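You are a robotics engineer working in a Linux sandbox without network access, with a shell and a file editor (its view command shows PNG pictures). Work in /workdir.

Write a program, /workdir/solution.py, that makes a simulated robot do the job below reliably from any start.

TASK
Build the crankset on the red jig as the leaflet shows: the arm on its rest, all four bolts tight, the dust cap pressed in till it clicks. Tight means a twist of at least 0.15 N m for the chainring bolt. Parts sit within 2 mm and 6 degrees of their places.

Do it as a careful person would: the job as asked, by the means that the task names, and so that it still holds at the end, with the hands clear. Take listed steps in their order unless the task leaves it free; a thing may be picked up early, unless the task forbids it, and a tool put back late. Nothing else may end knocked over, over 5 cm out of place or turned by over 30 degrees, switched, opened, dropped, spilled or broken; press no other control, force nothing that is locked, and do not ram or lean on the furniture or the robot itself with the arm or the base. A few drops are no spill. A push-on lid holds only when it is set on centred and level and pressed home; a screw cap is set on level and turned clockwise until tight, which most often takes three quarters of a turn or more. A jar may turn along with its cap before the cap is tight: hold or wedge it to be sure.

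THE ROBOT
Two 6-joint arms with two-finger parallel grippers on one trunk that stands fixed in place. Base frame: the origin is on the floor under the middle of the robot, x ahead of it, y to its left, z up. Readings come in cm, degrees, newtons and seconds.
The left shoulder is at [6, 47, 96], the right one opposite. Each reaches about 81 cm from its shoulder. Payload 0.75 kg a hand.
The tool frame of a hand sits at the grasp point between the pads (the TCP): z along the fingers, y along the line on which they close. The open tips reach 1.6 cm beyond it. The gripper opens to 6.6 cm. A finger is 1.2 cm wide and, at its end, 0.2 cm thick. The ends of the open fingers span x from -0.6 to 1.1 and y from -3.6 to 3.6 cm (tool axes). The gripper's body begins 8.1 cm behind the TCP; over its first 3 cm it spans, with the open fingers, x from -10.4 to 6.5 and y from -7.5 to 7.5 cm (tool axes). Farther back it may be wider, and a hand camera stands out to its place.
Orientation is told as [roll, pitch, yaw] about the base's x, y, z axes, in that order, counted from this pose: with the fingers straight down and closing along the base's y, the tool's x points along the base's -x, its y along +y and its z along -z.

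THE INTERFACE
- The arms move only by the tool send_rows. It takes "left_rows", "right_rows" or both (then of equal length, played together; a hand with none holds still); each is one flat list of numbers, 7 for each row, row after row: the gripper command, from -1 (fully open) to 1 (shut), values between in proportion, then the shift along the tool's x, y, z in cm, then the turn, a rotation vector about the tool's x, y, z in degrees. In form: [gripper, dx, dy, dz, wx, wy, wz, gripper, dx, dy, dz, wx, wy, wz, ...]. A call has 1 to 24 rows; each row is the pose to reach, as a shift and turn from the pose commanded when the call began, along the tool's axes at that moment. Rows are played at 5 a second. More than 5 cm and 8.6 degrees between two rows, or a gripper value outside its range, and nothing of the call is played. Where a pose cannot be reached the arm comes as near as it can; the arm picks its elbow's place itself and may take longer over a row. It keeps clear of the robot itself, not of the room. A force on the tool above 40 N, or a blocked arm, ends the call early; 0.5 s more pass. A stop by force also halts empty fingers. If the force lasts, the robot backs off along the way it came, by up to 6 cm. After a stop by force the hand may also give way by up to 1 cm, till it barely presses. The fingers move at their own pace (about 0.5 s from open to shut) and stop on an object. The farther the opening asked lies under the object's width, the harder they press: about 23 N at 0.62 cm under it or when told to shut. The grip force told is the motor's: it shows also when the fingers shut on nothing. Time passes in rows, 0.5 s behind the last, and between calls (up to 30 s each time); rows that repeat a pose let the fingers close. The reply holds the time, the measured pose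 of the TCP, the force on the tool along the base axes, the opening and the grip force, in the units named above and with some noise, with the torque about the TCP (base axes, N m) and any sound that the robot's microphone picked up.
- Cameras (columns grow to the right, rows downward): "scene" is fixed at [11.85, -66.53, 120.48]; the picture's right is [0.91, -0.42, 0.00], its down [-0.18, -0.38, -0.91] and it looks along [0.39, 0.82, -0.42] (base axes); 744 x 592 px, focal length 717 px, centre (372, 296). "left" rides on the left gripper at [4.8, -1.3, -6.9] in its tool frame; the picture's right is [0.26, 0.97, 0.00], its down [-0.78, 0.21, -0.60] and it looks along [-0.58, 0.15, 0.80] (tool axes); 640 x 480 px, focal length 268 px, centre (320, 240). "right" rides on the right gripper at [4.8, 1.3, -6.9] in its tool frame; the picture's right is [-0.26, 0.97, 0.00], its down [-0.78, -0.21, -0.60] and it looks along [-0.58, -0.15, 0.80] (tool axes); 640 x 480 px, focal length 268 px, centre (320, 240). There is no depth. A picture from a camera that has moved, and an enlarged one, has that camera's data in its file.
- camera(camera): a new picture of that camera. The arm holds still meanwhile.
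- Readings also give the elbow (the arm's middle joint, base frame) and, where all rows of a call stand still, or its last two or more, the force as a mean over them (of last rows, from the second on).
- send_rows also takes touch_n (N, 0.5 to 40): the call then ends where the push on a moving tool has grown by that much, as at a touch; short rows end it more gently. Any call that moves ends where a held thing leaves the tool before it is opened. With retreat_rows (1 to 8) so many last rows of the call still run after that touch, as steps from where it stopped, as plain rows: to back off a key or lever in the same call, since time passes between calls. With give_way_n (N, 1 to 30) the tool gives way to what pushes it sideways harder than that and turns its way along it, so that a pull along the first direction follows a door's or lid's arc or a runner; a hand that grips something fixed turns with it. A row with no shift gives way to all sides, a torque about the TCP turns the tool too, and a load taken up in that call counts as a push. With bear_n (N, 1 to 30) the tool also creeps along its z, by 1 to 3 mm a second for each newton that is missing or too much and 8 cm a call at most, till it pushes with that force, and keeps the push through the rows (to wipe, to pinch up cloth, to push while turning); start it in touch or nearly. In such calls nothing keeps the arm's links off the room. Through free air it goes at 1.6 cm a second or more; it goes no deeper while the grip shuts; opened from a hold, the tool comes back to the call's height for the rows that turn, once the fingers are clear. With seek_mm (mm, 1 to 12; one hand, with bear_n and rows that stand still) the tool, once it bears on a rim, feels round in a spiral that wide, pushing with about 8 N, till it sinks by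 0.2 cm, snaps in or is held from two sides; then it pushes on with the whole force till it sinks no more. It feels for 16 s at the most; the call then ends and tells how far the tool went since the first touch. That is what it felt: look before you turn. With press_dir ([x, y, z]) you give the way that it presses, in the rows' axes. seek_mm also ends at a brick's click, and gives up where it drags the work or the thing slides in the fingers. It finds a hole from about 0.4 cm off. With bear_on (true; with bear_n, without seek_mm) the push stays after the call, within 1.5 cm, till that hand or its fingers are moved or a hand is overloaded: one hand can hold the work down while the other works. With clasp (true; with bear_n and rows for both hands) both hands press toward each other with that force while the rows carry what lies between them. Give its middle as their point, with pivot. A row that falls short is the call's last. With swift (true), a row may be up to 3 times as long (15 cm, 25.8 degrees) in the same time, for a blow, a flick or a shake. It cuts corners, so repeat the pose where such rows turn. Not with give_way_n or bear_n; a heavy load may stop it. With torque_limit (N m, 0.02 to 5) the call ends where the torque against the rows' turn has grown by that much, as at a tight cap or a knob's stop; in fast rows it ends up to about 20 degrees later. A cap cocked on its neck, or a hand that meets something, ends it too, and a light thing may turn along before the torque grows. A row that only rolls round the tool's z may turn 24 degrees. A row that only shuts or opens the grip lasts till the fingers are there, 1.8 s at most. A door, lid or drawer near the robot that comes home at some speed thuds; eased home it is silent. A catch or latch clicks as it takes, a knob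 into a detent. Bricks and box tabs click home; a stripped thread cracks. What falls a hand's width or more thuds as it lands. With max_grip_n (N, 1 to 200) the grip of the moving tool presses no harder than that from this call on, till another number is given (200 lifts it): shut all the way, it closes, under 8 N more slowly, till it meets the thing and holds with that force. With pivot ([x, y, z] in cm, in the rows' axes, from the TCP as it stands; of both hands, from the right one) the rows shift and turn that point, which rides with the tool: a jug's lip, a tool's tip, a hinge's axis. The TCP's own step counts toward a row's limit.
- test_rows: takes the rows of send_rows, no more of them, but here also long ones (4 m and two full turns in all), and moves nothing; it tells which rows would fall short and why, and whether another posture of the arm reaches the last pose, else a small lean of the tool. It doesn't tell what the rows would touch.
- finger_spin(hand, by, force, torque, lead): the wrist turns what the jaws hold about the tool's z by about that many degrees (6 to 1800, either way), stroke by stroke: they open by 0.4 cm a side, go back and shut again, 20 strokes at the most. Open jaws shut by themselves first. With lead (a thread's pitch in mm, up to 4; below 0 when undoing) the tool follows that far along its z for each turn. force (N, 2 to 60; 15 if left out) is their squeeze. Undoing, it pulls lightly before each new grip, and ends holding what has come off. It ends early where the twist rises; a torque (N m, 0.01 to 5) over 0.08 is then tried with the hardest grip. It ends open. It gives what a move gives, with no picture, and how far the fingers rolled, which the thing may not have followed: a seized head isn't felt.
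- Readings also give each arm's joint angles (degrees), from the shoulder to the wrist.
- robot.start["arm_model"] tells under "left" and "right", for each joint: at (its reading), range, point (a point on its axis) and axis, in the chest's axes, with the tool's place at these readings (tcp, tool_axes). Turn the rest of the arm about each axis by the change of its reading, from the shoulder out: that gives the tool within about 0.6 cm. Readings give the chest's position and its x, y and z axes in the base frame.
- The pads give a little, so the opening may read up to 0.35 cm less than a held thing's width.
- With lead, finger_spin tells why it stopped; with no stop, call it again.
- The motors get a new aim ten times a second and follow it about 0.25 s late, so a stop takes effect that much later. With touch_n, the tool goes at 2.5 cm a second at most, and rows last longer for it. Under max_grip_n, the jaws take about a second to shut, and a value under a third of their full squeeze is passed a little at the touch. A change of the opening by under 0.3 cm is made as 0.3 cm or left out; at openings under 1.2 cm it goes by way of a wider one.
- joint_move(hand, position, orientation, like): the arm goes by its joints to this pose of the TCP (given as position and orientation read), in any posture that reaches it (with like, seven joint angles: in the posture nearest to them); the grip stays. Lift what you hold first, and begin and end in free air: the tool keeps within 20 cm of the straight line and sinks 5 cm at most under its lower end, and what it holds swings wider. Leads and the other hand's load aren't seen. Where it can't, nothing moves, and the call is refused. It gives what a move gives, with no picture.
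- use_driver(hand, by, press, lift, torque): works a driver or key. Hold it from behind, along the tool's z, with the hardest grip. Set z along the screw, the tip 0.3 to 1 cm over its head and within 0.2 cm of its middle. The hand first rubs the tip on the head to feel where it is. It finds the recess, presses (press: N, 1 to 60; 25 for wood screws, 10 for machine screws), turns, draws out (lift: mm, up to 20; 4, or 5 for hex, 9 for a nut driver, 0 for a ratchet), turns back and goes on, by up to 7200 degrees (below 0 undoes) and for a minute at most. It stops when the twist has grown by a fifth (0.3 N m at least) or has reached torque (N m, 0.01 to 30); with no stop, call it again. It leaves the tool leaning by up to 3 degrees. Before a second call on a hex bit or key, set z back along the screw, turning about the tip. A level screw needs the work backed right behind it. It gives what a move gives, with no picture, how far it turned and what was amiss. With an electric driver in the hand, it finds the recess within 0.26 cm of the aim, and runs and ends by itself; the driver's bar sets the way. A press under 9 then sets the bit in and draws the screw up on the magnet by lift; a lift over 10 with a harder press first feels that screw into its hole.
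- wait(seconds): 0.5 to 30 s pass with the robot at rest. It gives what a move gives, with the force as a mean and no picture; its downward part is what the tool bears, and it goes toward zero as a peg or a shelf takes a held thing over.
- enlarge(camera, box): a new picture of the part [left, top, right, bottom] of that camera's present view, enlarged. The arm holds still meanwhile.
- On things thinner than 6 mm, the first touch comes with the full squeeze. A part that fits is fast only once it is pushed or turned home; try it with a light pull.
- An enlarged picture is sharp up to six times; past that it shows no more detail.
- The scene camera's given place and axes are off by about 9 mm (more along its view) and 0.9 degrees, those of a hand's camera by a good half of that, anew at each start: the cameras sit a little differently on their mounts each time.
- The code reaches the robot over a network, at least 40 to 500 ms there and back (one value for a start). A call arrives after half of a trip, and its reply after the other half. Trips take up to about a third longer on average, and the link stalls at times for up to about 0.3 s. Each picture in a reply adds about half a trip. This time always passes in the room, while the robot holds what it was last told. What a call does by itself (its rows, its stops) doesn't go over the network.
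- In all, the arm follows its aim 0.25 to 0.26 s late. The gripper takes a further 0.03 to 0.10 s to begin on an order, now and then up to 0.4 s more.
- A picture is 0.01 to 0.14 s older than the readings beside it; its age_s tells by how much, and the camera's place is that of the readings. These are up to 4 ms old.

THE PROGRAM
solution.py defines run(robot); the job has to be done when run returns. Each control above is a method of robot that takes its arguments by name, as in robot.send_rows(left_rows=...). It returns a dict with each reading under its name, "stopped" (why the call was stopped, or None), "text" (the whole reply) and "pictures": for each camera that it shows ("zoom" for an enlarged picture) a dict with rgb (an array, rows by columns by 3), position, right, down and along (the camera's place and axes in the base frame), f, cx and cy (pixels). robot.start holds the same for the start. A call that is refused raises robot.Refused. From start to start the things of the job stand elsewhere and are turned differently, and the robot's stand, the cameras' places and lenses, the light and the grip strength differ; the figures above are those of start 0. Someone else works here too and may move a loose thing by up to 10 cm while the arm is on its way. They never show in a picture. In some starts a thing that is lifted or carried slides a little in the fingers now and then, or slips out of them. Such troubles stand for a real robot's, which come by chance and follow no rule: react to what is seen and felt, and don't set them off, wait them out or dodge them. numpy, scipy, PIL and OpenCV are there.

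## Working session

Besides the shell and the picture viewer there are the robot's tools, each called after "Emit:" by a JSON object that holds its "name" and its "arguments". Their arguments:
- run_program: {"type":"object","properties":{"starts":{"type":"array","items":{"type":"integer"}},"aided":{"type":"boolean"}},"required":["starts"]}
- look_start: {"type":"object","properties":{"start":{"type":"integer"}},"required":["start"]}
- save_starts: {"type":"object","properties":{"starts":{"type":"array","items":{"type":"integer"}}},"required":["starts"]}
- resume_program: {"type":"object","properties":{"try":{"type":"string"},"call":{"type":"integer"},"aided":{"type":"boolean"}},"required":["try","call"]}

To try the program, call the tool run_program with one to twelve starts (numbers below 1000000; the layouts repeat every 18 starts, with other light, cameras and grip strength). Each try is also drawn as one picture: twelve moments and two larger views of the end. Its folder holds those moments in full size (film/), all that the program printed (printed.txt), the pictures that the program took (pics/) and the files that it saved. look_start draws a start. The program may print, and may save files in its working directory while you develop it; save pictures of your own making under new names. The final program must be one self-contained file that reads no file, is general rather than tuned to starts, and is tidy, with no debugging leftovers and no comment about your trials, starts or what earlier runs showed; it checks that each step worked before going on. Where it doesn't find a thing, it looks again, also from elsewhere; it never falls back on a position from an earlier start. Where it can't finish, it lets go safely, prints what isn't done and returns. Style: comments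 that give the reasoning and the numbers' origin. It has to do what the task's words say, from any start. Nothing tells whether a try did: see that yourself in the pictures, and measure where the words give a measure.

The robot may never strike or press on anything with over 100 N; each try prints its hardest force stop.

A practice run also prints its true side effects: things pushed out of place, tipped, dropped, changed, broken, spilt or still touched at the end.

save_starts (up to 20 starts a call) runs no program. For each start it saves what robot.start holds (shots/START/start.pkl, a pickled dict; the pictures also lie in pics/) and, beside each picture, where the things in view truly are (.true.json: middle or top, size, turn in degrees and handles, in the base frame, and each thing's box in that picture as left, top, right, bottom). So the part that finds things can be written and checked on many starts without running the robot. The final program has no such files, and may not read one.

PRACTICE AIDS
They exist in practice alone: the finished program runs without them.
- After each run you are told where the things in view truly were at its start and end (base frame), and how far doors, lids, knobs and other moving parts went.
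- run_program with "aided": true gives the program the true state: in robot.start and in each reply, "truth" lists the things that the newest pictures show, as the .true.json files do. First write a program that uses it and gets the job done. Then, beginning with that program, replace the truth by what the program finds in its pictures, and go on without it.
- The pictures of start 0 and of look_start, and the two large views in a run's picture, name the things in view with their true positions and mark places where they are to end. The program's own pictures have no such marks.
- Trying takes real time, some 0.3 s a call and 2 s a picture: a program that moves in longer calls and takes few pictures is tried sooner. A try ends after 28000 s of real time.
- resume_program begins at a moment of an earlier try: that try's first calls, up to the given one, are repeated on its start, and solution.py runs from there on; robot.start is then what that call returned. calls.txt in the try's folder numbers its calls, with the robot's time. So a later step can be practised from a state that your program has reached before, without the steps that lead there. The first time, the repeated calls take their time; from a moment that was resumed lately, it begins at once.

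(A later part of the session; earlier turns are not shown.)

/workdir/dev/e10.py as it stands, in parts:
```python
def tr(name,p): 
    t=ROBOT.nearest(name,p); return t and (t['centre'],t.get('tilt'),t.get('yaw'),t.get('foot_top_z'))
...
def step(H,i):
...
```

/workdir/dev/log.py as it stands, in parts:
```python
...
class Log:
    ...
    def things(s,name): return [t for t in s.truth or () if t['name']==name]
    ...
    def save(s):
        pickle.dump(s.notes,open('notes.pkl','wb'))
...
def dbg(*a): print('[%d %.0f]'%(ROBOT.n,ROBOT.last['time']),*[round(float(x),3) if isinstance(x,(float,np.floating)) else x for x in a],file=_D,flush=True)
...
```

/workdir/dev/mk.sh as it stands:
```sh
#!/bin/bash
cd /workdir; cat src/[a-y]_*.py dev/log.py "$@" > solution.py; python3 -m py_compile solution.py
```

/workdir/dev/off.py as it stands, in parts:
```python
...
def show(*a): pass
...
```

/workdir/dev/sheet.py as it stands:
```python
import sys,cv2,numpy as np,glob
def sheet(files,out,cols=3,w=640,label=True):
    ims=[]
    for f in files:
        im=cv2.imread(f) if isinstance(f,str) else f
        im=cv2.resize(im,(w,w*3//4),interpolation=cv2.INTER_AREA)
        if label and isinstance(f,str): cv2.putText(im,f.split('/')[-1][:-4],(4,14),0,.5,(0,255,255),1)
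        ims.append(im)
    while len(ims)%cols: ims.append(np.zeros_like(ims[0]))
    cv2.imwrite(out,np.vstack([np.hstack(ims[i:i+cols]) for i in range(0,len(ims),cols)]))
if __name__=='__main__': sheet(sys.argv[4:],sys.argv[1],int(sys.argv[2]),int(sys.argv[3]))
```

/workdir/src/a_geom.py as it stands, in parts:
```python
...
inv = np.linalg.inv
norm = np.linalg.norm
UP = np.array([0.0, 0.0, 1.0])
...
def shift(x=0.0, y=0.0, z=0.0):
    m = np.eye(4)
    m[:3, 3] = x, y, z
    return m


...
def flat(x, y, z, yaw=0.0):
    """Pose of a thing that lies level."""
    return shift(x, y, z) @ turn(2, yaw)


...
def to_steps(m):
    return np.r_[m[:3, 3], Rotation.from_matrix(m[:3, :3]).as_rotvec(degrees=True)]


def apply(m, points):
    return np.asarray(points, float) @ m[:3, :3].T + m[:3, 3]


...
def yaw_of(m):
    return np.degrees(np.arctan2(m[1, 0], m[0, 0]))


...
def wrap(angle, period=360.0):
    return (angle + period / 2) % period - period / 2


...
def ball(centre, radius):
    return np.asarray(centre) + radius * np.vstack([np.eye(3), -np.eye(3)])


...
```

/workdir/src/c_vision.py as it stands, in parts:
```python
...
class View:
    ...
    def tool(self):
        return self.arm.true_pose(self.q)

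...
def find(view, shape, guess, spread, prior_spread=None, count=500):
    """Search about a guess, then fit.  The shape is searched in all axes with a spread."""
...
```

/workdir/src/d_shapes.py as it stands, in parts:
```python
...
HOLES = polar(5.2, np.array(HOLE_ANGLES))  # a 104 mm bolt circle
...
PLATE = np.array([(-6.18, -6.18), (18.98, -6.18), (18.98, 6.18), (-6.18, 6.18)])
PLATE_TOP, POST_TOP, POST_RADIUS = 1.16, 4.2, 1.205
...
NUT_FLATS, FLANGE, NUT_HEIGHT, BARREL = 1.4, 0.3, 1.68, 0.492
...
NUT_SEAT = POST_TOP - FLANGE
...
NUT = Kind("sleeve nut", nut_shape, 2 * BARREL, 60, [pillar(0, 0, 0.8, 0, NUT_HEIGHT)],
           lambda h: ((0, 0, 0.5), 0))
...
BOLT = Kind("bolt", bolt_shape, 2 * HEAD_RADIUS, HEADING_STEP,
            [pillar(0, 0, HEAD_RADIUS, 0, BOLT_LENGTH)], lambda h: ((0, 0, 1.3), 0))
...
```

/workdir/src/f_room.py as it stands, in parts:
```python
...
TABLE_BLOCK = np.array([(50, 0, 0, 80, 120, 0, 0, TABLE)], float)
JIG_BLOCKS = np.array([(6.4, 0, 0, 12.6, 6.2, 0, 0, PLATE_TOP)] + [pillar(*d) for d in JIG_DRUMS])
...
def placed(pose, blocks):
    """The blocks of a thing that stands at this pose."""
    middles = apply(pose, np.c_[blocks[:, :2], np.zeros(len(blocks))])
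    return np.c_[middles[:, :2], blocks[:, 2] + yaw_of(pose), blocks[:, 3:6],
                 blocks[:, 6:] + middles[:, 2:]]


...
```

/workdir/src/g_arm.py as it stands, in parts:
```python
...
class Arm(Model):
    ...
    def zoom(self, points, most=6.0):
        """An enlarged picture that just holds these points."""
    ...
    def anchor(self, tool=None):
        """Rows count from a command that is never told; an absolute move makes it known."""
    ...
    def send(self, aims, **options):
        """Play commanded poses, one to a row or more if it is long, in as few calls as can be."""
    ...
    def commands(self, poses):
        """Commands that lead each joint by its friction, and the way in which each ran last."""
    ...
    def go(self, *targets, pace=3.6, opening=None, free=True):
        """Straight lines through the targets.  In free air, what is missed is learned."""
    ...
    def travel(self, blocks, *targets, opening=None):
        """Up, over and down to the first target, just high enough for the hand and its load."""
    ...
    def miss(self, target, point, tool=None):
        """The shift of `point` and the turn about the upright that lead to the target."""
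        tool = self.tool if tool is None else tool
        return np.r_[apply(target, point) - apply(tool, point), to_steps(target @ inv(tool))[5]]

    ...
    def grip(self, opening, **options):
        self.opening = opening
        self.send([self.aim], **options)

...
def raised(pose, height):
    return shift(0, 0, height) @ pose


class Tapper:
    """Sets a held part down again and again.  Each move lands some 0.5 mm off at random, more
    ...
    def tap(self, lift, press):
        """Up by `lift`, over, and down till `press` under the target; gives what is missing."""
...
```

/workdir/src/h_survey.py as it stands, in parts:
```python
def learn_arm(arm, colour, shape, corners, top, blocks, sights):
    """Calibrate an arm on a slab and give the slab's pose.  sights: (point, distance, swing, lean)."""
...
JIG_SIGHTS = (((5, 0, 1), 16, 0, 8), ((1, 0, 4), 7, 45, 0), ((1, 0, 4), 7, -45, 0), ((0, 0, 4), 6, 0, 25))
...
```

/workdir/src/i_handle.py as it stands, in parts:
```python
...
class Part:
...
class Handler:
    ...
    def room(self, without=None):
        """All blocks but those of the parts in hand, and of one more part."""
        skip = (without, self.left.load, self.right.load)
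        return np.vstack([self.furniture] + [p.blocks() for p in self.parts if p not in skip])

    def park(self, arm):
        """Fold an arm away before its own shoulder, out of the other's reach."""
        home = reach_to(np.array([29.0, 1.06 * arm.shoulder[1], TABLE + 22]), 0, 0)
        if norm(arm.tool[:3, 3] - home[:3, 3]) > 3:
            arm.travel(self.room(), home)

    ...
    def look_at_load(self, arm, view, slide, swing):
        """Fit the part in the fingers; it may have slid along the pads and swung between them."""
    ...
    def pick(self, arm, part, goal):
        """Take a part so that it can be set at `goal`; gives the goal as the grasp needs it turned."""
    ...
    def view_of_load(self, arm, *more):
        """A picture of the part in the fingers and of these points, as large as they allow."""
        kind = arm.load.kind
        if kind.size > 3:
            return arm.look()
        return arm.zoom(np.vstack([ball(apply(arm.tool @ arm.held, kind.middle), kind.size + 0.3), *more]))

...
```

```bash
cd /workdir; cut -c1-420 runs/015_start1/dbg.txt | grep -v '^\(right\|left\|chest\|time\)' | head -60; python3 dev/sheet.py /tmp/a.png 4 360 $(ls runs/015_start1/v*_{mark,in,spun}.jpg)
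```

```text
[0 487] == [49.2  25.17 78.56]
[0 487]  direct cost 101.684
[0 487]  relay [37.74  3.57 74.  ]
[3 494]   sight bolt 0.613 [ 0.08 -0.12  0.12  0.06 -0.01  0.  ]
[3 494]   grasp 3.83 lean 0.061 q [50.05 48.57 65.68  0.11 65.8  -1.33]
[5 498]      tap [ 3.76 -1.5  10.67] 0.128
[6 499]      tap [ 0.23 -1.18  2.53] 0.128
[7 501]      tap [-2.22 -0.35 -4.83] -0.07
[8 503]      tap [ 0.83 -0.48  1.11] 0.128
[9 504]   gripped [0.09 0.03 0.11 0.13] width 1.17 32.5
[12 508]   load 0.844 [-0.01  0.02 -0.17 -0.09 -0.82 -0.  ]
[14 510]   down [ 0.1  -0.28 -0.29 -0.15] [1.2, -0.1, 12.5]
[20 522]   sight bolt 0.74 [-0.07 -0.21  0.05  0.03 -0.02 -0.  ]
[20 522]   grasp 0.004 lean 0.04 q [-53.68  51.04  65.44   1.05  64.88  -3.72]
[22 525]      tap [1.21 0.27 3.91] 0.3
[23 527]      tap [ 0.21  0.14 -0.59] -0.089
[24 528]   gripped [ 0.02 -0.01 -0.06 -0.09] width 1.06 33.1
[27 533]   load 0.75 [-0.03 -0.   -0.04  0.04 -0.51  0.  ]
[27 533] mark 0.164 [-0.15  0.02 -0.06  0.   -0.01 -0.  ]
[28 534]      tap [-1.94 -1.14 -5.52] 0.033
[29 534] ([49.7, 25.0, 80.9], 0, -61.0, [80.0, 81.9]) [-10.8, 5.4, 17.4] 
[30 536]      tap [-1.49 -0.41 -5.48] -0.068
[31 536] ([49.6, 24.9, 80.9], 1, -61.0, [80.0, 81.9]) [-12.3, 6.4, 15.1] 
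[32 538]      tap [-2.09 -0.13 -5.3 ] -0.176
[33 538] ([49.7, 24.9, 80.9], 1, -60.0, [80.0, 81.9]) [3.5, -0.7, 16.8] 
[34 540]      tap [-1.88  0.08 -5.42] 0.022
[35 540] ([49.6, 24.8, 80.9], 1, -61.0, [80.0, 81.9]) [-1.7, 2.0, 13.5] 
[36 542]      tap [-0.5  -0.23 -5.43] -0.072
[37 542] ([49.6, 24.9, 80.9], 1, -61.0, [80.0, 81.9]) [-7.8, 4.7, 14.2] 
[38 544]      tap [-0.56 -0.03 -5.44] 0.026
[39 544] ([49.5, 24.9, 80.9], 1, -61.0, [80.0, 81.9]) [-6.5, 4.4, 15.4] 
[40 576] time: 575.7
fingers rolled: 152.0
strokes: 4
stopped: the grip shut on nothing
[41 576] ([49.6, 24.4, 80.9], 61, 164.0, [79.7, 82.0])
[42 578] time: 578.0
fingers rolled: 0.0
strokes: 0
stopped: the jaws are shut, and hold nothing
[43 578] ([49.6, 24.4, 80.9], 63, 165.0, [79.7, 82.0])
[44 580] time: 580.4
fingers rolled: 0.0
strokes: 0
stopped: the jaws are shut, and hold nothing
[45 580] ([49.6, 24.4, 80.9], 64, 165.0, [79.7, 82.0])
[47 583] == [56.56 25.12 78.56]
[47 583]  direct cost 3.318
[50 589]   sight bolt 0.679 [ 0.01 -0.56  0.08  0.01 -0.07  0.  ]
[50 589]   grasp 3.166 lean 30.065 q [-58.55  56.43  55.84  -0.75  39.09   2.92]
[52 592]      tap [ 0.55 -0.05  2.21] -0.177
[53 594]      tap [ 0.31 -0.27  1.71] -0.123
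[54 596]      tap [-1.79 -0.16 -2.12] 0.187
[55 597]      tap [-0.07  0.88 -0.89] 0.274
[56 598]   gripped [ 0.07  0.05 -0.09  0.27] width 1.06 32.6
[59 605]   load 0.711 [ 0.    0.03  0.09  0.94 -3.05  0.  ]
[59 605] mark 0.242 [-0.05 -0.05 -0.03  0.02  0.01 -0.03]
[60 606]      tap [-4.14  0.42 -6.03] -0.178
[61 606] ([57.1, 24.9, 81.1], 3, -90.0, [80.1, 82.1]) [-11.9, 3.4, 11.3] 
[62 608]      tap [-0.46  0.39 -6.02] -0.144
```

View /tmp/a.png

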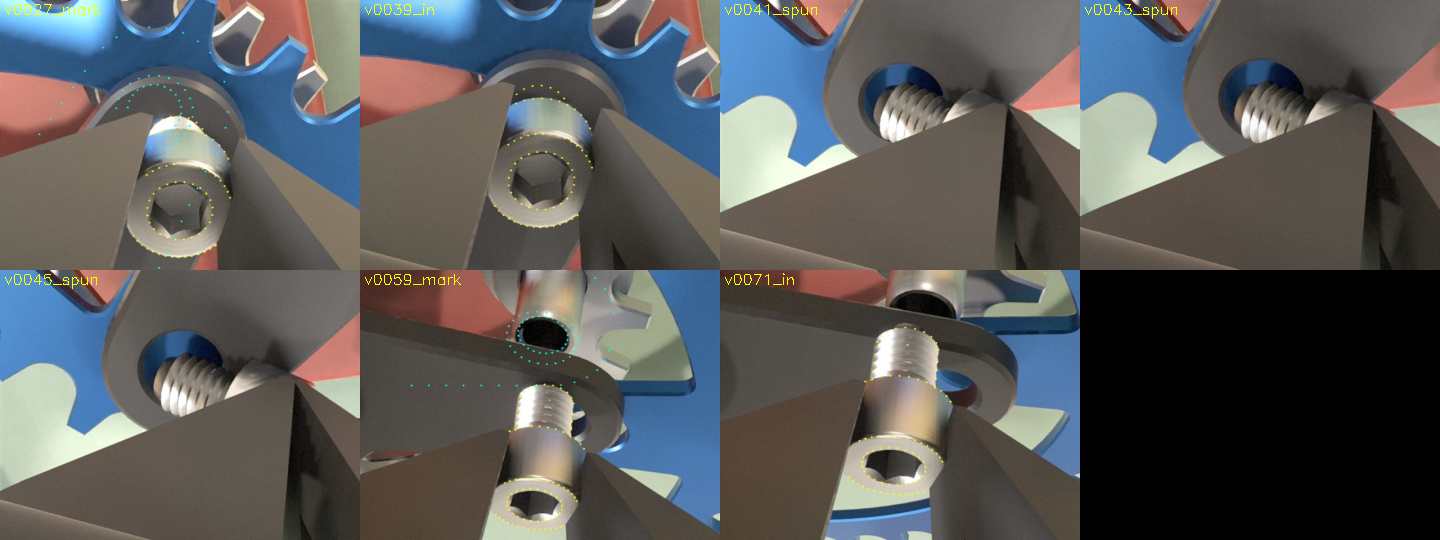

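```bash
cd /workdir
cat > dev/e12.py <<'E'
def run(robot):
    robot=Log(robot)
    try:
        H=Handler(robot); R,L=H.right,H.left; nuts=robot.things('sleeve nut'); bolts=robot.things('chainring bolt')
        R.anchor(); H.park(R)
        H.J=J=learn_arm(L,redness,jig_shape,PLATE,PLATE_TOP,JIG_BLOCKS,JIG_SIGHTS); H.furniture=np.vstack([TABLE_BLOCK,placed(J,JIG_BLOCKS)])
        d=lambda t:norm(np.array(t['centre'])-L.base); nuts.sort(key=d); bolts.sort(key=d)
        H.parts=[Part(NUT,flat(*t['centre'][:2],74)) for t in nuts[:1]]+[Part(BOLT,flat(*t['centre'][:2],76)) for t in bolts]
        step(H,0); h=np.argmax([norm(apply(J,h)-L.base) for h in HOLES]); place=J@shift(*HOLES[h]+NUT_SEAT*UP)
        part=H.parts[1]; goal=raised(place,NUT_HEIGHT); goal=H.pick(L,part,goal); T_=lambda:tr('chainring bolt',goal[:3,3])
        hover=raised(goal,1.2)@inv(L.held); L.travel(H.room(),raised(hover,1.5),hover)
        v=H.view_of_load(L,ball(goal[:3,3],1.3)); H.look_at_load(L,v,.1,1)
        f=find(v,barrel_shape,place,(.08,.08,.05,.1,.1,.3)); show('mark',v,(bolt_shape,v.tool@L.held),(barrel_shape,f.pose)); dbg('mark',f.share,to_steps(inv(place)@f.pose))
        mouth=flat(*apply(f.pose,(0,0,NUT_HEIGHT)),yaw_of(L.tool@L.held)); T=Tapper(L,mouth@inv(L.held),L.held[:3,3])
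        for i in range(9):
            m=T.tap(.4,.5); v=H.view_of_load(L); dbg(T_(),tr('sleeve nut',goal[:3,3]),L.reply['left_contact_force'])
            if i>3 and m[2]>.1: break
        show('in',v,(bolt_shape,v.tool@L.held)); L.load=None
        P=L.tool@L.held; G=inv(L.held); z=P[2,3]; y0=yaw_of(P); A=P[:2,3]
        def pose(a,z): return flat(*A,z,y0+a)@G
        def rd(): r=L.reply; return 'F',r['left_contact_force'],'T',r['left_ft_torque'],'w',L.width,r['left_grip_force'],(L.miss(pose(0,z),L.held[:3,3])*10).round(1)[:3],[l for l in r['text'].split('\n') if 'ound' in l or 'click' in l]
        a0=0; last=None; still=0
        for s in range(30):
            n=int((a0+50)/8)+1
            aims,_=L.commands([pose(a,z-.2) for a in np.linspace(a0,-50,n+1)[1:]]); L.send(aims); dbg('turned',*rd())
            L.grip(2.2); v=L.zoom(ball(np.r_[A,z+1.3],1.3)); t=T_(); f=find(v,head_shape,flat(*A,z),(.08,.08,.1,1,1,.01)); dbg('   ',t,tr('sleeve nut',goal[:3,3])[2:],f.share,f.pose[:3,3]-np.r_[A,z])
            if s%4==0: show('st',v,(head_shape,f.pose))
            if f.share>.4: A,z=f.pose[:2,3],f.pose[2,3]
            still+=last is not None and abs(wrap(t[2]-last))<20; last=t[2]
            if still>1 or t[1]>25: break
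            a0=50; aims,_=L.commands([pose(a,z+.05) for a in np.linspace(-50,50,14)[1:]]); L.send(aims); L.grip(0)
        L.go(raised(L.tool,4))
    except Mishap as e: dbg('MISHAP',e)
    finally: robot.save()
E
dev/mk.sh dev/e10.py dev/e12.py
```

```text
(no output)
```

Emit:
{"name": "run_program", "arguments": {"starts": [1,14], "aided": true}}

```text
start 1: the program ran to its end; ended at 98 s after 66 calls; force stops 0; side effects: none; picture: runs/016_start1/film.png
truly, at the start (base frame, cm): small chainring middle [50.9, 40.0, 77.0], turned -82.0 degrees; large chainring middle [48.3, 58.2, 77.0], turned -82.0 degrees; crank middle [52.9, -16.4, 77.8], turned -91.0 degrees; sleeve nut middle [32.9, 2.6, 74.8], turned -2.0 degrees; chainring spacer middle [44.7, -18.0, 76.9], turned -91.0 degrees; sleeve nut middle [33.3, 12.0, 74.8], turned -25.0 degrees; chainring spacer middle [44.6, -22.0, 76.9], turned -91.0 degrees; sleeve nut middle [35.0, -15.1, 74.8], turned 180.0 degrees; chainring spacer middle [44.6, -26.0, 76.9], turned -91.0 degrees; sleeve nut middle [41.5, -35.0, 76.5], turned 33.0 degrees; chainring spacer middle [44.5, -30.0, 76.9], turned -91.0 degrees; dust cap middle [36.2, -37.1, 74.6], turned 18.0 degrees; chainring bolt middle [40.6, -6.0, 76.9], turned -91.0 degrees; chainring bolt middle [40.6, -10.0, 76.9], turned -91.0 degrees; chainring bolt middle [44.8, -6.0, 76.9], turned -91.0 degrees; chainring bolt middle [44.8, -10.0, 76.9], turned -91.0 degrees
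truly, at the end (base frame, cm): small chainring middle [50.9, 40.0, 77.0], turned -82.0 degrees; large chainring middle [48.3, 58.2, 77.0], turned -82.0 degrees; crank middle [52.9, -16.4, 77.8], turned -91.0 degrees; sleeve nut middle [32.9, 2.6, 74.8], turned -2.0 degrees; chainring spacer middle [44.7, -18.0, 76.9], turned -91.0 degrees; sleeve nut middle [63.4, 17.0, 74.7], turned -19.0 degrees; chainring spacer middle [44.6, -22.0, 76.9], turned -91.0 degrees; sleeve nut middle [35.0, -15.1, 74.8], turned 180.0 degrees; chainring spacer middle [44.6, -26.0, 76.9], turned -91.0 degrees; sleeve nut middle [41.5, -35.0, 76.5], turned 33.0 degrees; chainring spacer middle [44.5, -30.0, 76.9], turned -91.0 degrees; dust cap middle [36.2, -37.1, 74.6], turned 18.0 degrees; chainring bolt middle [40.6, -10.0, 76.9], turned -91.0 degrees; chainring bolt middle [44.8, -6.0, 76.9], turned -91.0 degrees; chainring bolt middle [44.8, -10.0, 76.9], turned -91.0 degrees; crank jig middle [53.0, 15.0, 77.2], turned -90.0 degrees

start 14: the program ran to its end; ended at 301 s after 171 calls; force stops 0; side effects: none; picture: runs/016_start14/film.png
truly, at the start (base frame, cm): small chainring middle [53.6, 39.7, 77.0], turned -96.0 degrees; large chainring middle [55.4, 58.0, 77.0], turned -96.0 degrees; crank middle [57.3, -13.2, 77.8], turned -91.0 degrees; sleeve nut middle [39.9, -9.7, 74.8], turned 142.0 degrees; chainring spacer middle [49.1, -14.9, 76.9], turned -91.0 degrees; sleeve nut middle [39.8, 13.2, 74.8], turned -137.0 degrees; chainring spacer middle [49.0, -18.9, 76.9], turned -91.0 degrees; sleeve nut middle [43.0, 9.0, 74.8], turned 80.0 degrees; chainring spacer middle [49.0, -22.9, 76.9], turned -91.0 degrees; sleeve nut middle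 [38.7, -32.4, 74.8], turned -11.0 degrees; chainring spacer middle [48.9, -26.9, 76.9], turned -91.0 degrees; dust cap middle [41.3, -2.3, 74.6], turned 165.0 degrees; chainring bolt middle [45.0, -2.8, 76.9], turned -91.0 degrees; chainring bolt middle [45.0, -6.8, 76.9], turned -91.0 degrees; chainring bolt middle [49.2, -2.9, 76.9], turned -91.0 degrees; chainring bolt middle [49.2, -6.9, 76.9], turned -91.0 degrees
truly, at the end (base frame, cm): small chainring middle [53.6, 39.7, 77.0], turned -96.0 degrees; large chainring middle [55.4, 58.0, 77.0], turned -96.0 degrees; crank middle [57.3, -13.2, 77.8], turned -91.0 degrees; sleeve nut middle [39.9, -9.7, 74.8], turned 142.0 degrees; chainring spacer middle [49.1, -14.9, 76.9], turned -91.0 degrees; sleeve nut middle [61.7, 17.7, 78.8], turned -155.0 degrees; chainring spacer middle [49.0, -18.9, 76.9], turned -91.0 degrees; sleeve nut middle [43.0, 9.0, 74.8], turned 80.0 degrees; chainring spacer middle [49.0, -22.9, 76.9], turned -91.0 degrees; sleeve nut middle [38.7, -32.4, 74.8], turned -11.0 degrees; chainring spacer middle [48.9, -26.9, 76.9], turned -91.0 degrees; dust cap middle [41.3, -2.3, 74.6], turned 165.0 degrees; chainring bolt middle [61.7, 17.7, 79.6], turned -64.0 degrees; chainring bolt middle [44.9, -6.8, 76.9], turned -91.0 degrees; chainring bolt middle [49.1, -6.9, 76.9], turned -91.0 degrees; crank jig middle [58.0, 15.0, 77.2], turned -90.0 degrees
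```

```bash
cd /workdir; ls src dev runs; wc -l src/*.py; cat dev/e12.py
```

```text
dev:
base.py
cal4.pkl
cal4.py
e1.py
e10.py
e11.py
e12.py
e2.py
e3.py
e4.py
e5.py
e6.py
e7.py
e8.py
e9.py
fitfing.py
fitjig.py
jigposes.pkl
kin.py
kin2.py
log.py
mk.sh
mounts.pkl
off.py
sheet.py
sub.py
vis.py

runs:
002_start0
003_start0
004_start0
004_start13
004_start5
004_start7
006_start0
006_start7
006_start8
007_start1
007_start10
007_start7
008_start10
009_start10
010_start1
010_start10
010_start7
011_start12
011_start6
012_start12
012_start5
013_start1
013_start13
013_start5
014_start1
015_start1
016_start1
016_start14

src:
a_geom.py
b_kin.py
c_vision.py
d_shapes.py
e_calib.py
f_room.py
g_arm.py
h_survey.py
i_handle.py
   92 src/a_geom.py
   86 src/b_kin.py
  288 src/c_vision.py
  226 src/d_shapes.py
  144 src/e_calib.py
   63 src/f_room.py
  267 src/g_arm.py
   25 src/h_survey.py
  178 src/i_handle.py
 1369 total
def run(robot):
    robot=Log(robot)
    try:
        H=Handler(robot); R,L=H.right,H.left; nuts=robot.things('sleeve nut'); bolts=robot.things('chainring bolt')
        R.anchor(); H.park(R)
        H.J=J=learn_arm(L,redness,jig_shape,PLATE,PLATE_TOP,JIG_BLOCKS,JIG_SIGHTS); H.furniture=np.vstack([TABLE_BLOCK,placed(J,JIG_BLOCKS)])
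        d=lambda t:norm(np.array(t['centre'])-L.base); nuts.sort(key=d); bolts.sort(key=d)
        H.parts=[Part(NUT,flat(*t['centre'][:2],74)) for t in nuts[:1]]+[Part(BOLT,flat(*t['centre'][:2],76)) for t in bolts]
        step(H,0); h=np.argmax([norm(apply(J,h)-L.base) for h in HOLES]); place=J@shift(*HOLES[h]+NUT_SEAT*UP)
        part=H.parts[1]; goal=raised(place,NUT_HEIGHT); goal=H.pick(L,part,goal); T_=lambda:tr('chainring bolt',goal[:3,3])
        hover=raised(goal,1.2)@inv(L.held); L.travel(H.room(),raised(hover,1.5),hover)
        v=H.view_of_load(L,ball(goal[:3,3],1.3)); H.look_at_load(L,v,.1,1)
        f=find(v,barrel_shape,place,(.08,.08,.05,.1,.1,.3)); show('mark',v,(bolt_shape,v.tool@L.held),(barrel_shape,f.pose)); dbg('mark',f.share,to_steps(inv(place)@f.pose))
        mouth=flat(*apply(f.pose,(0,0,NUT_HEIGHT)),yaw_of(L.tool@L.held)); T=Tapper(L,mouth@inv(L.held),L.held[:3,3])
        for i in range(9):
            m=T.tap(.4,.5); v=H.view_of_load(L); dbg(T_(),tr('sleeve nut',goal[:3,3]),L.reply['left_contact_force'])
            if i>3 and m[2]>.1: break
        show('in',v,(bolt_shape,v.tool@L.held)); L.load=None
        P=L.tool@L.held; G=inv(L.held); z=P[2,3]; y0=yaw_of(P); A=P[:2,3]
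        def pose(a,z): return flat(*A,z,y0+a)@G
        def rd(): r=L.reply; return 'F',r['left_contact_force'],'T',r['left_ft_torque'],'w',L.width,r['left_grip_force'],(L.miss(pose(0,z),L.held[:3,3])*10).round(1)[:3],[l for l in r['text'].split('\n') if 'ound' in l or 'click' in l]
        a0=0; last=None; still=0
        for s in range(30):
            n=int((a0+50)/8)+1
            aims,_=L.commands([pose(a,z-.2) for a in np.linspace(a0,-50,n+1)[1:]]); L.send(aims); dbg('turned',*rd())
            L.grip(2.2); v=L.zoom(ball(np.r_[A,z+1.3],1.3)); t=T_(); f=find(v,head_shape,flat(*A,z),(.08,.08,.1,1,1,.01)); dbg('   ',t,tr('sleeve nut',goal[:3,3])[2:],f.share,f.pose[:3,3]-np.r_[A,z])
            if s%4==0: show('st',v,(head_shape,f.pose))
            if f.share>.4: A,z=f.pose[:2,3],f.pose[2,3]
            still+=last is not None and abs(wrap(t[2]-last))<20; last=t[2]
            if still>1 or t[1]>25: break
            a0=50; aims,_=L.commands([pose(a,z+.05) for a in np.linspace(-50,50,14)[1:]]); L.send(aims); L.grip(0)
        L.go(raised(L.tool,4))
    except Mishap as e: dbg('MISHAP',e)
    finally: robot.save()
```

```bash
cd /workdir; ls runs/016_start14 runs/016_start1; cut -c1-260 runs/016_start14/dbg.txt | tail -80
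```

```text
runs/016_start1:
calls.txt
dbg.txt
film
film.png
log.pk
notes.pkl
pics
printed.txt
solution.py
v0013_sight.jpg
v0019_load.jpg
v0019_mark.jpg
v0025_sight.jpg
v0027_sight.jpg
v0035_load.jpg
v0035_mark.jpg
v0047_in.jpg
v0050_st.jpg

runs/016_start14:
calls.txt
dbg.txt
film
film.png
log.pk
notes.pkl
pics
printed.txt
solution.py
v0013_sight.jpg
v0020_load.jpg
v0020_mark.jpg
v0027_sight.jpg
v0029_sight.jpg
v0035_load.jpg
v0035_mark.jpg
v0047_in.jpg
v0050_st.jpg
v0070_st.jpg
v0090_st.jpg
v0110_st.jpg
v0130_st.jpg
v0150_st.jpg
v0170_st.jpg
[13 22]   grasp 1.814 lean 19.957 q [-50.56  34.48 103.34  26.09  29.08 -63.76]
[15 29]      tap [0.87 0.43 1.72] -0.172
[16 30]      tap [-1.33  0.1   0.01] 0.267
[17 32]   gripped [-0.08  0.11  0.    0.27] width 0.87 33.0
[18 33]  held ([39.8, 13.0, 77.3], 1, -138.0, [76.5, 78.2])
[20 36]   load 0.964 [-0.02 -0.01  0.04  0.28  0.08  0.92]
[20 36]   mark 0.753 [ 0.01  0.03 -0.05 -0.03 -0.02 -0.02] tilt 0.183
[21 38]      tap [-0.42 -0.09 -0.21] 0.003
[22 40]      tap [ 0.02  0.01 -0.02] 0.0
[23 42]      tap [0.14 0.18 1.96] 0.053
[27 46]   sight sleeve nut 0.392 [ 0.    0.16 -0.06 -0.03  0.01  5.39]
[27 46]  END [61.9 17.8 77.9] ([61.6, 17.8, 79.0], 21, -149.0, [77.9, 80.2])
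[29 49]   sight bolt 0.759 [ 0.34 -0.06  0.12 -0.05 -0.04 -0.  ]
[29 49]   grasp 1.406 lean 25.059 q [-52.    50.86  64.73  -0.41  38.09  -0.28]
[31 52]      tap [-0.95 -0.14  1.12] -0.137
[32 53]   gripped [-0.07  0.07  0.11 -0.14] width 1.15 32.7
[35 58]   load 0.758 [ 0.01 -0.    0.03 -0.04 -1.45  0.  ]
[35 58] mark 0.358 [-0.07 -0.05 -0.03 -0.01  0.04 -0.  ]
[36 60]      tap [-2.15  0.61 -3.03] -0.021
[37 60] ([61.8, 17.7, 80.8], 1, -70.0, [79.9, 81.8]) ([61.6, 17.8, 79.0], 16, -149.0, [77.9, 80.1]) [-10.2, 5.3, 9.2]
[38 62]      tap [-1.78 -0.14 -2.46] 0.02
[39 62] ([61.8, 17.7, 80.8], 0, -70.0, [79.8, 81.7]) ([61.6, 17.8, 78.9], 10, -150.0, [77.9, 79.9]) [-6.5, 2.0, 6.6]
[40 64]      tap [0.92 0.25 1.62] 0.12
[41 64] ([61.6, 17.8, 80.3], 3, -70.0, [79.4, 81.3]) ([61.7, 17.8, 78.9], 3, -150.0, [78.0, 79.7]) [3.3, -1.0, 6.0]
[42 66]      tap [ 0.38  0.26 -0.34] 0.158
[43 66] ([61.7, 17.8, 80.6], 6, -70.0, [79.5, 81.6]) ([61.8, 17.7, 79.1], 6, -150.0, [78.1, 80.0]) [-3.3, 0.3, 6.6]
[44 68]      tap [ 0.85 -0.56 -0.27] -0.285
[45 68] ([61.6, 17.8, 80.6], 5, -70.0, [79.5, 81.6]) ([61.8, 17.8, 79.1], 5, -149.0, [78.1, 80.0]) [2.4, -0.4, 6.8]
[46 70]      tap [1.89 0.13 1.8 ] -0.187
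[47 70] ([61.5, 17.8, 80.4], 5, -70.0, [79.3, 81.4]) ([61.6, 17.8, 78.9], 5, -149.0, [78.0, 79.8]) [-7.7, 4.5, 6.4]
[48 72] turned F [-17.4, 6.3, 1.2] T [0.07, -0.28, 0.09] w 1.18 32.6 [-2.2 -0.9  0.1] []
[50 74]     ([61.6, 17.9, 80.4], 3, -119.0, [79.4, 81.4]) (-153.0, [78.0, 79.8]) 0.847 [0.19 0.01 0.03]
[53 82] turned F [-17.9, 6.4, 2.1] T [0.02, -0.24, 0.12] w 1.06 32.4 [-0.5  1.3 -1.3] []
[55 83]     ([61.7, 17.7, 80.3], 1, 133.0, [79.3, 81.3]) (-153.0, [78.0, 79.7]) 0.806 [ 0.04 -0.14 -0.07]
[58 91] turned F [-18.9, 6.3, 2.7] T [0.08, -0.17, 0.1] w 1.18 32.7 [-0.3  1.7 -1.5] []
[60 92]     ([61.7, 17.6, 80.3], 3, 33.0, [79.3, 81.3]) (-153.0, [78.0, 79.8]) 0.806 [-0.   -0.04 -0.  ]
[63 101] turned F [-20.5, 7.4, 1.7] T [0.07, -0.26, 0.1] w 1.04 32.9 [-0.7  0.1 -0.9] []
[65 102]     ([61.7, 17.7, 80.2], 0, -50.0, [79.3, 81.2]) (-151.0, [78.0, 79.7]) 0.878 [ 0.03  0.08 -0.08]
[68 110] turned F [-18.9, 6.5, 2.7] T [0.05, -0.15, 0.07] w 1.18 33.0 [-0.4  2.3 -1.4] []
[70 111]     ([61.7, 17.7, 80.2], 3, -151.0, [79.2, 81.2]) (-153.0, [78.0, 79.8]) 0.806 [ 0.01 -0.06  0.  ]
[73 119] turned F [-10.0, 4.4, 2.1] T [0.09, -0.11, 0.07] w 1.15 33.0 [-0.6  1.5 -1.5] []
[75 120]     ([61.7, 17.7, 80.2], 2, 114.0, [79.2, 81.1]) (-153.0, [78.0, 79.7]) 0.857 [-0.01  0.01 -0.03]
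[78 129] turned F [-17.9, 6.4, 3.1] T [0.0, -0.17, 0.07] w 1.04 32.9 [-0.4  1.5 -1.9] []
[80 130]     ([61.7, 17.7, 80.1], 1, 12.0, [79.2, 81.1]) (-153.0, [78.0, 79.7]) 0.816 [-0.02  0.01 -0.05]
[83 138] turned F [-18.9, 6.3, 2.7] T [0.07, -0.17, 0.05] w 1.18 32.8 [-0.5  1.8 -2.2] []
[85 139]     ([61.7, 17.6, 80.1], 3, -87.0, [79.1, 81.1]) (-153.0, [78.0, 79.8]) 0.796 [ 0.01 -0.04 -0.02]
[88 148] turned F [-19.8, 6.9, 3.4] T [-0.13, -0.1, 0.1] w 1.04 32.9 [-0.9  1.3 -2. ] []
[90 148]     ([61.7, 17.7, 80.1], 0, -170.0, [79.1, 81.0]) (-152.0, [78.0, 79.7]) 0.827 [ 0.01  0.05 -0.06]
[93 157] turned F [-16.9, 5.1, 1.9] T [0.03, -0.21, 0.07] w 1.15 32.8 [ 0.4  1.4 -1.9] []
[95 158]     ([61.7, 17.6, 80.0], 3, 88.0, [79.1, 81.0]) (-153.0, [78.0, 79.8]) 0.765 [-0.02 -0.05  0.04]
[98 166] turned F [-17.7, 5.8, 3.7] T [0.05, -0.16, 0.07] w 1.15 32.8 [-0.7  1.6 -1.7] []
[100 167]     ([61.7, 17.7, 80.0], 2, -7.0, [79.0, 81.0]) (-153.0, [78.0, 79.7]) 0.827 [-0.01 -0.   -0.06]
[103 175] turned F [-19.2, 7.0, 3.3] T [0.06, -0.21, 0.09] w 1.04 33.3 [-0.1  0.2 -1.8] []
[105 176]     ([61.7, 17.7, 79.9], 0, -108.0, [79.0, 80.9]) (-152.0, [78.0, 79.7]) 0.816 [ 0.02  0.06 -0.05]
[108 185] turned F [-19.9, 6.2, 4.6] T [0.05, -0.25, 0.11] w 1.15 33.0 [-0.4  2.2 -2. ] []
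[110 186]     ([61.7, 17.6, 80.0], 4, 151.0, [78.9, 81.0]) (-153.0, [78.0, 79.8]) 0.786 [ 0.02 -0.07 -0.03]
[113 194] turned F [-14.6, 5.4, 2.2] T [0.08, -0.08, 0.01] w 1.04 33.1 [-0.5  0.2 -1.4] []
[115 195]     ([61.7, 17.7, 79.9], 0, 70.0, [78.9, 80.8]) (-152.0, [78.0, 79.7]) 0.816 [-0.02  0.07 -0.04]
[118 204] turned F [-17.7, 5.5, 2.6] T [0.03, -0.21, 0.08] w 1.15 33.4 [-0.2  1.1 -1.5] []
[120 205]     ([61.7, 17.7, 79.9], 2, -33.0, [78.9, 80.9]) (-153.0, [78.0, 79.8]) 0.847 [-0.02 -0.04 -0.02]
[123 213] turned F [-17.9, 7.0, 2.6] T [-0.01, -0.24, 0.11] w 1.18 32.8 [-0.8  1.5 -2. ] []
[125 214]     ([61.7, 17.7, 79.8], 2, -130.0, [78.9, 80.8]) (-153.0, [78.0, 79.8]) 0.847 [ 0.04 -0.02 -0.04]
[128 222] turned F [-18.9, 6.1, 3.5] T [0.08, -0.1, 0.04] w 1.04 32.3 [-0.1  0.4 -1.2] []
[130 224]     ([61.7, 17.7, 79.8], 0, 131.0, [78.8, 80.7]) (-152.0, [78.0, 79.7]) 0.857 [ 0.02  0.05 -0.07]
[133 232] turned F [-17.4, 5.5, 3.5] T [0.01, -0.23, 0.06] w 1.15 32.6 [ 0.   2.5 -2.3] []
[135 233]     ([61.7, 17.7, 79.8], 3, 29.0, [78.8, 80.8]) (-153.0, [78.0, 79.8]) 0.796 [-0.03 -0.03 -0.01]
[138 241] turned F [-18.2, 6.3, 3.9] T [0.07, -0.16, 0.06] w 1.06 32.7 [-0.6  0.8 -1.5] []
[140 242]     ([61.7, 17.7, 79.7], 2, -52.0, [78.8, 80.7]) (-153.0, [78.0, 79.7]) 0.867 [ 0.02 -0.01 -0.05]
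[143 250] turned F [-18.9, 6.9, 2.4] T [0.07, -0.27, 0.11] w 1.15 32.9 [-0.3  1.2 -1.2] []
[145 251]     ([61.7, 17.7, 79.7], 3, -154.0, [78.7, 80.7]) (-153.0, [78.0, 79.8]) 0.816 [-0.02 -0.01 -0.02]
[148 260] turned F [-19.3, 6.4, 2.8] T [0.07, -0.24, 0.1] w 1.18 32.5 [-0.5  0.8 -1.2] []
[150 261]     ([61.7, 17.7, 79.6], 0, 110.0, [78.7, 80.6]) (-153.0, [78.0, 79.7]) 0.898 [ 0.02  0.03 -0.09]
[153 269] turned F [-16.8, 5.8, 3.3] T [0.09, -0.23, 0.09] w 1.04 33.2 [ 0.2  0.2 -1.6] []
[155 270]     ([61.7, 17.7, 79.6], 0, 10.0, [78.7, 80.6]) (-153.0, [78.0, 79.7]) 0.827 [-0.    0.   -0.02]
[158 278] turned F [-18.2, 6.8, 4.0] T [-0.04, -0.08, 0.04] w 1.12 32.7 [-0.2  0.5 -1.8] []
[160 280]     ([61.7, 17.7, 79.6], 0, -54.0, [78.6, 80.5]) (-151.0, [78.0, 79.7]) 0.847 [-0.04 -0.01 -0.03]
[163 288] turned F [-18.3, 5.4, 2.9] T [0.03, -0.23, 0.08] w 1.18 33.5 [-0.3 -0.3 -1.8] []
[165 289]     ([61.7, 17.7, 79.6], 0, -64.0, [78.6, 80.5]) (-155.0, [78.0, 79.7]) 0.816 [0.02 0.04 0.01]
[168 297] turned F [-18.1, 6.0, 3.8] T [-0.02, -0.23, 0.16] w 1.18 32.9 [-0.3  1.5 -2.1] []
[170 299]     ([61.7, 17.7, 79.6], 0, -64.0, [78.6, 80.5]) (-155.0, [78.0, 79.7]) 0.806 [-0.02 -0.   -0.  ]
```

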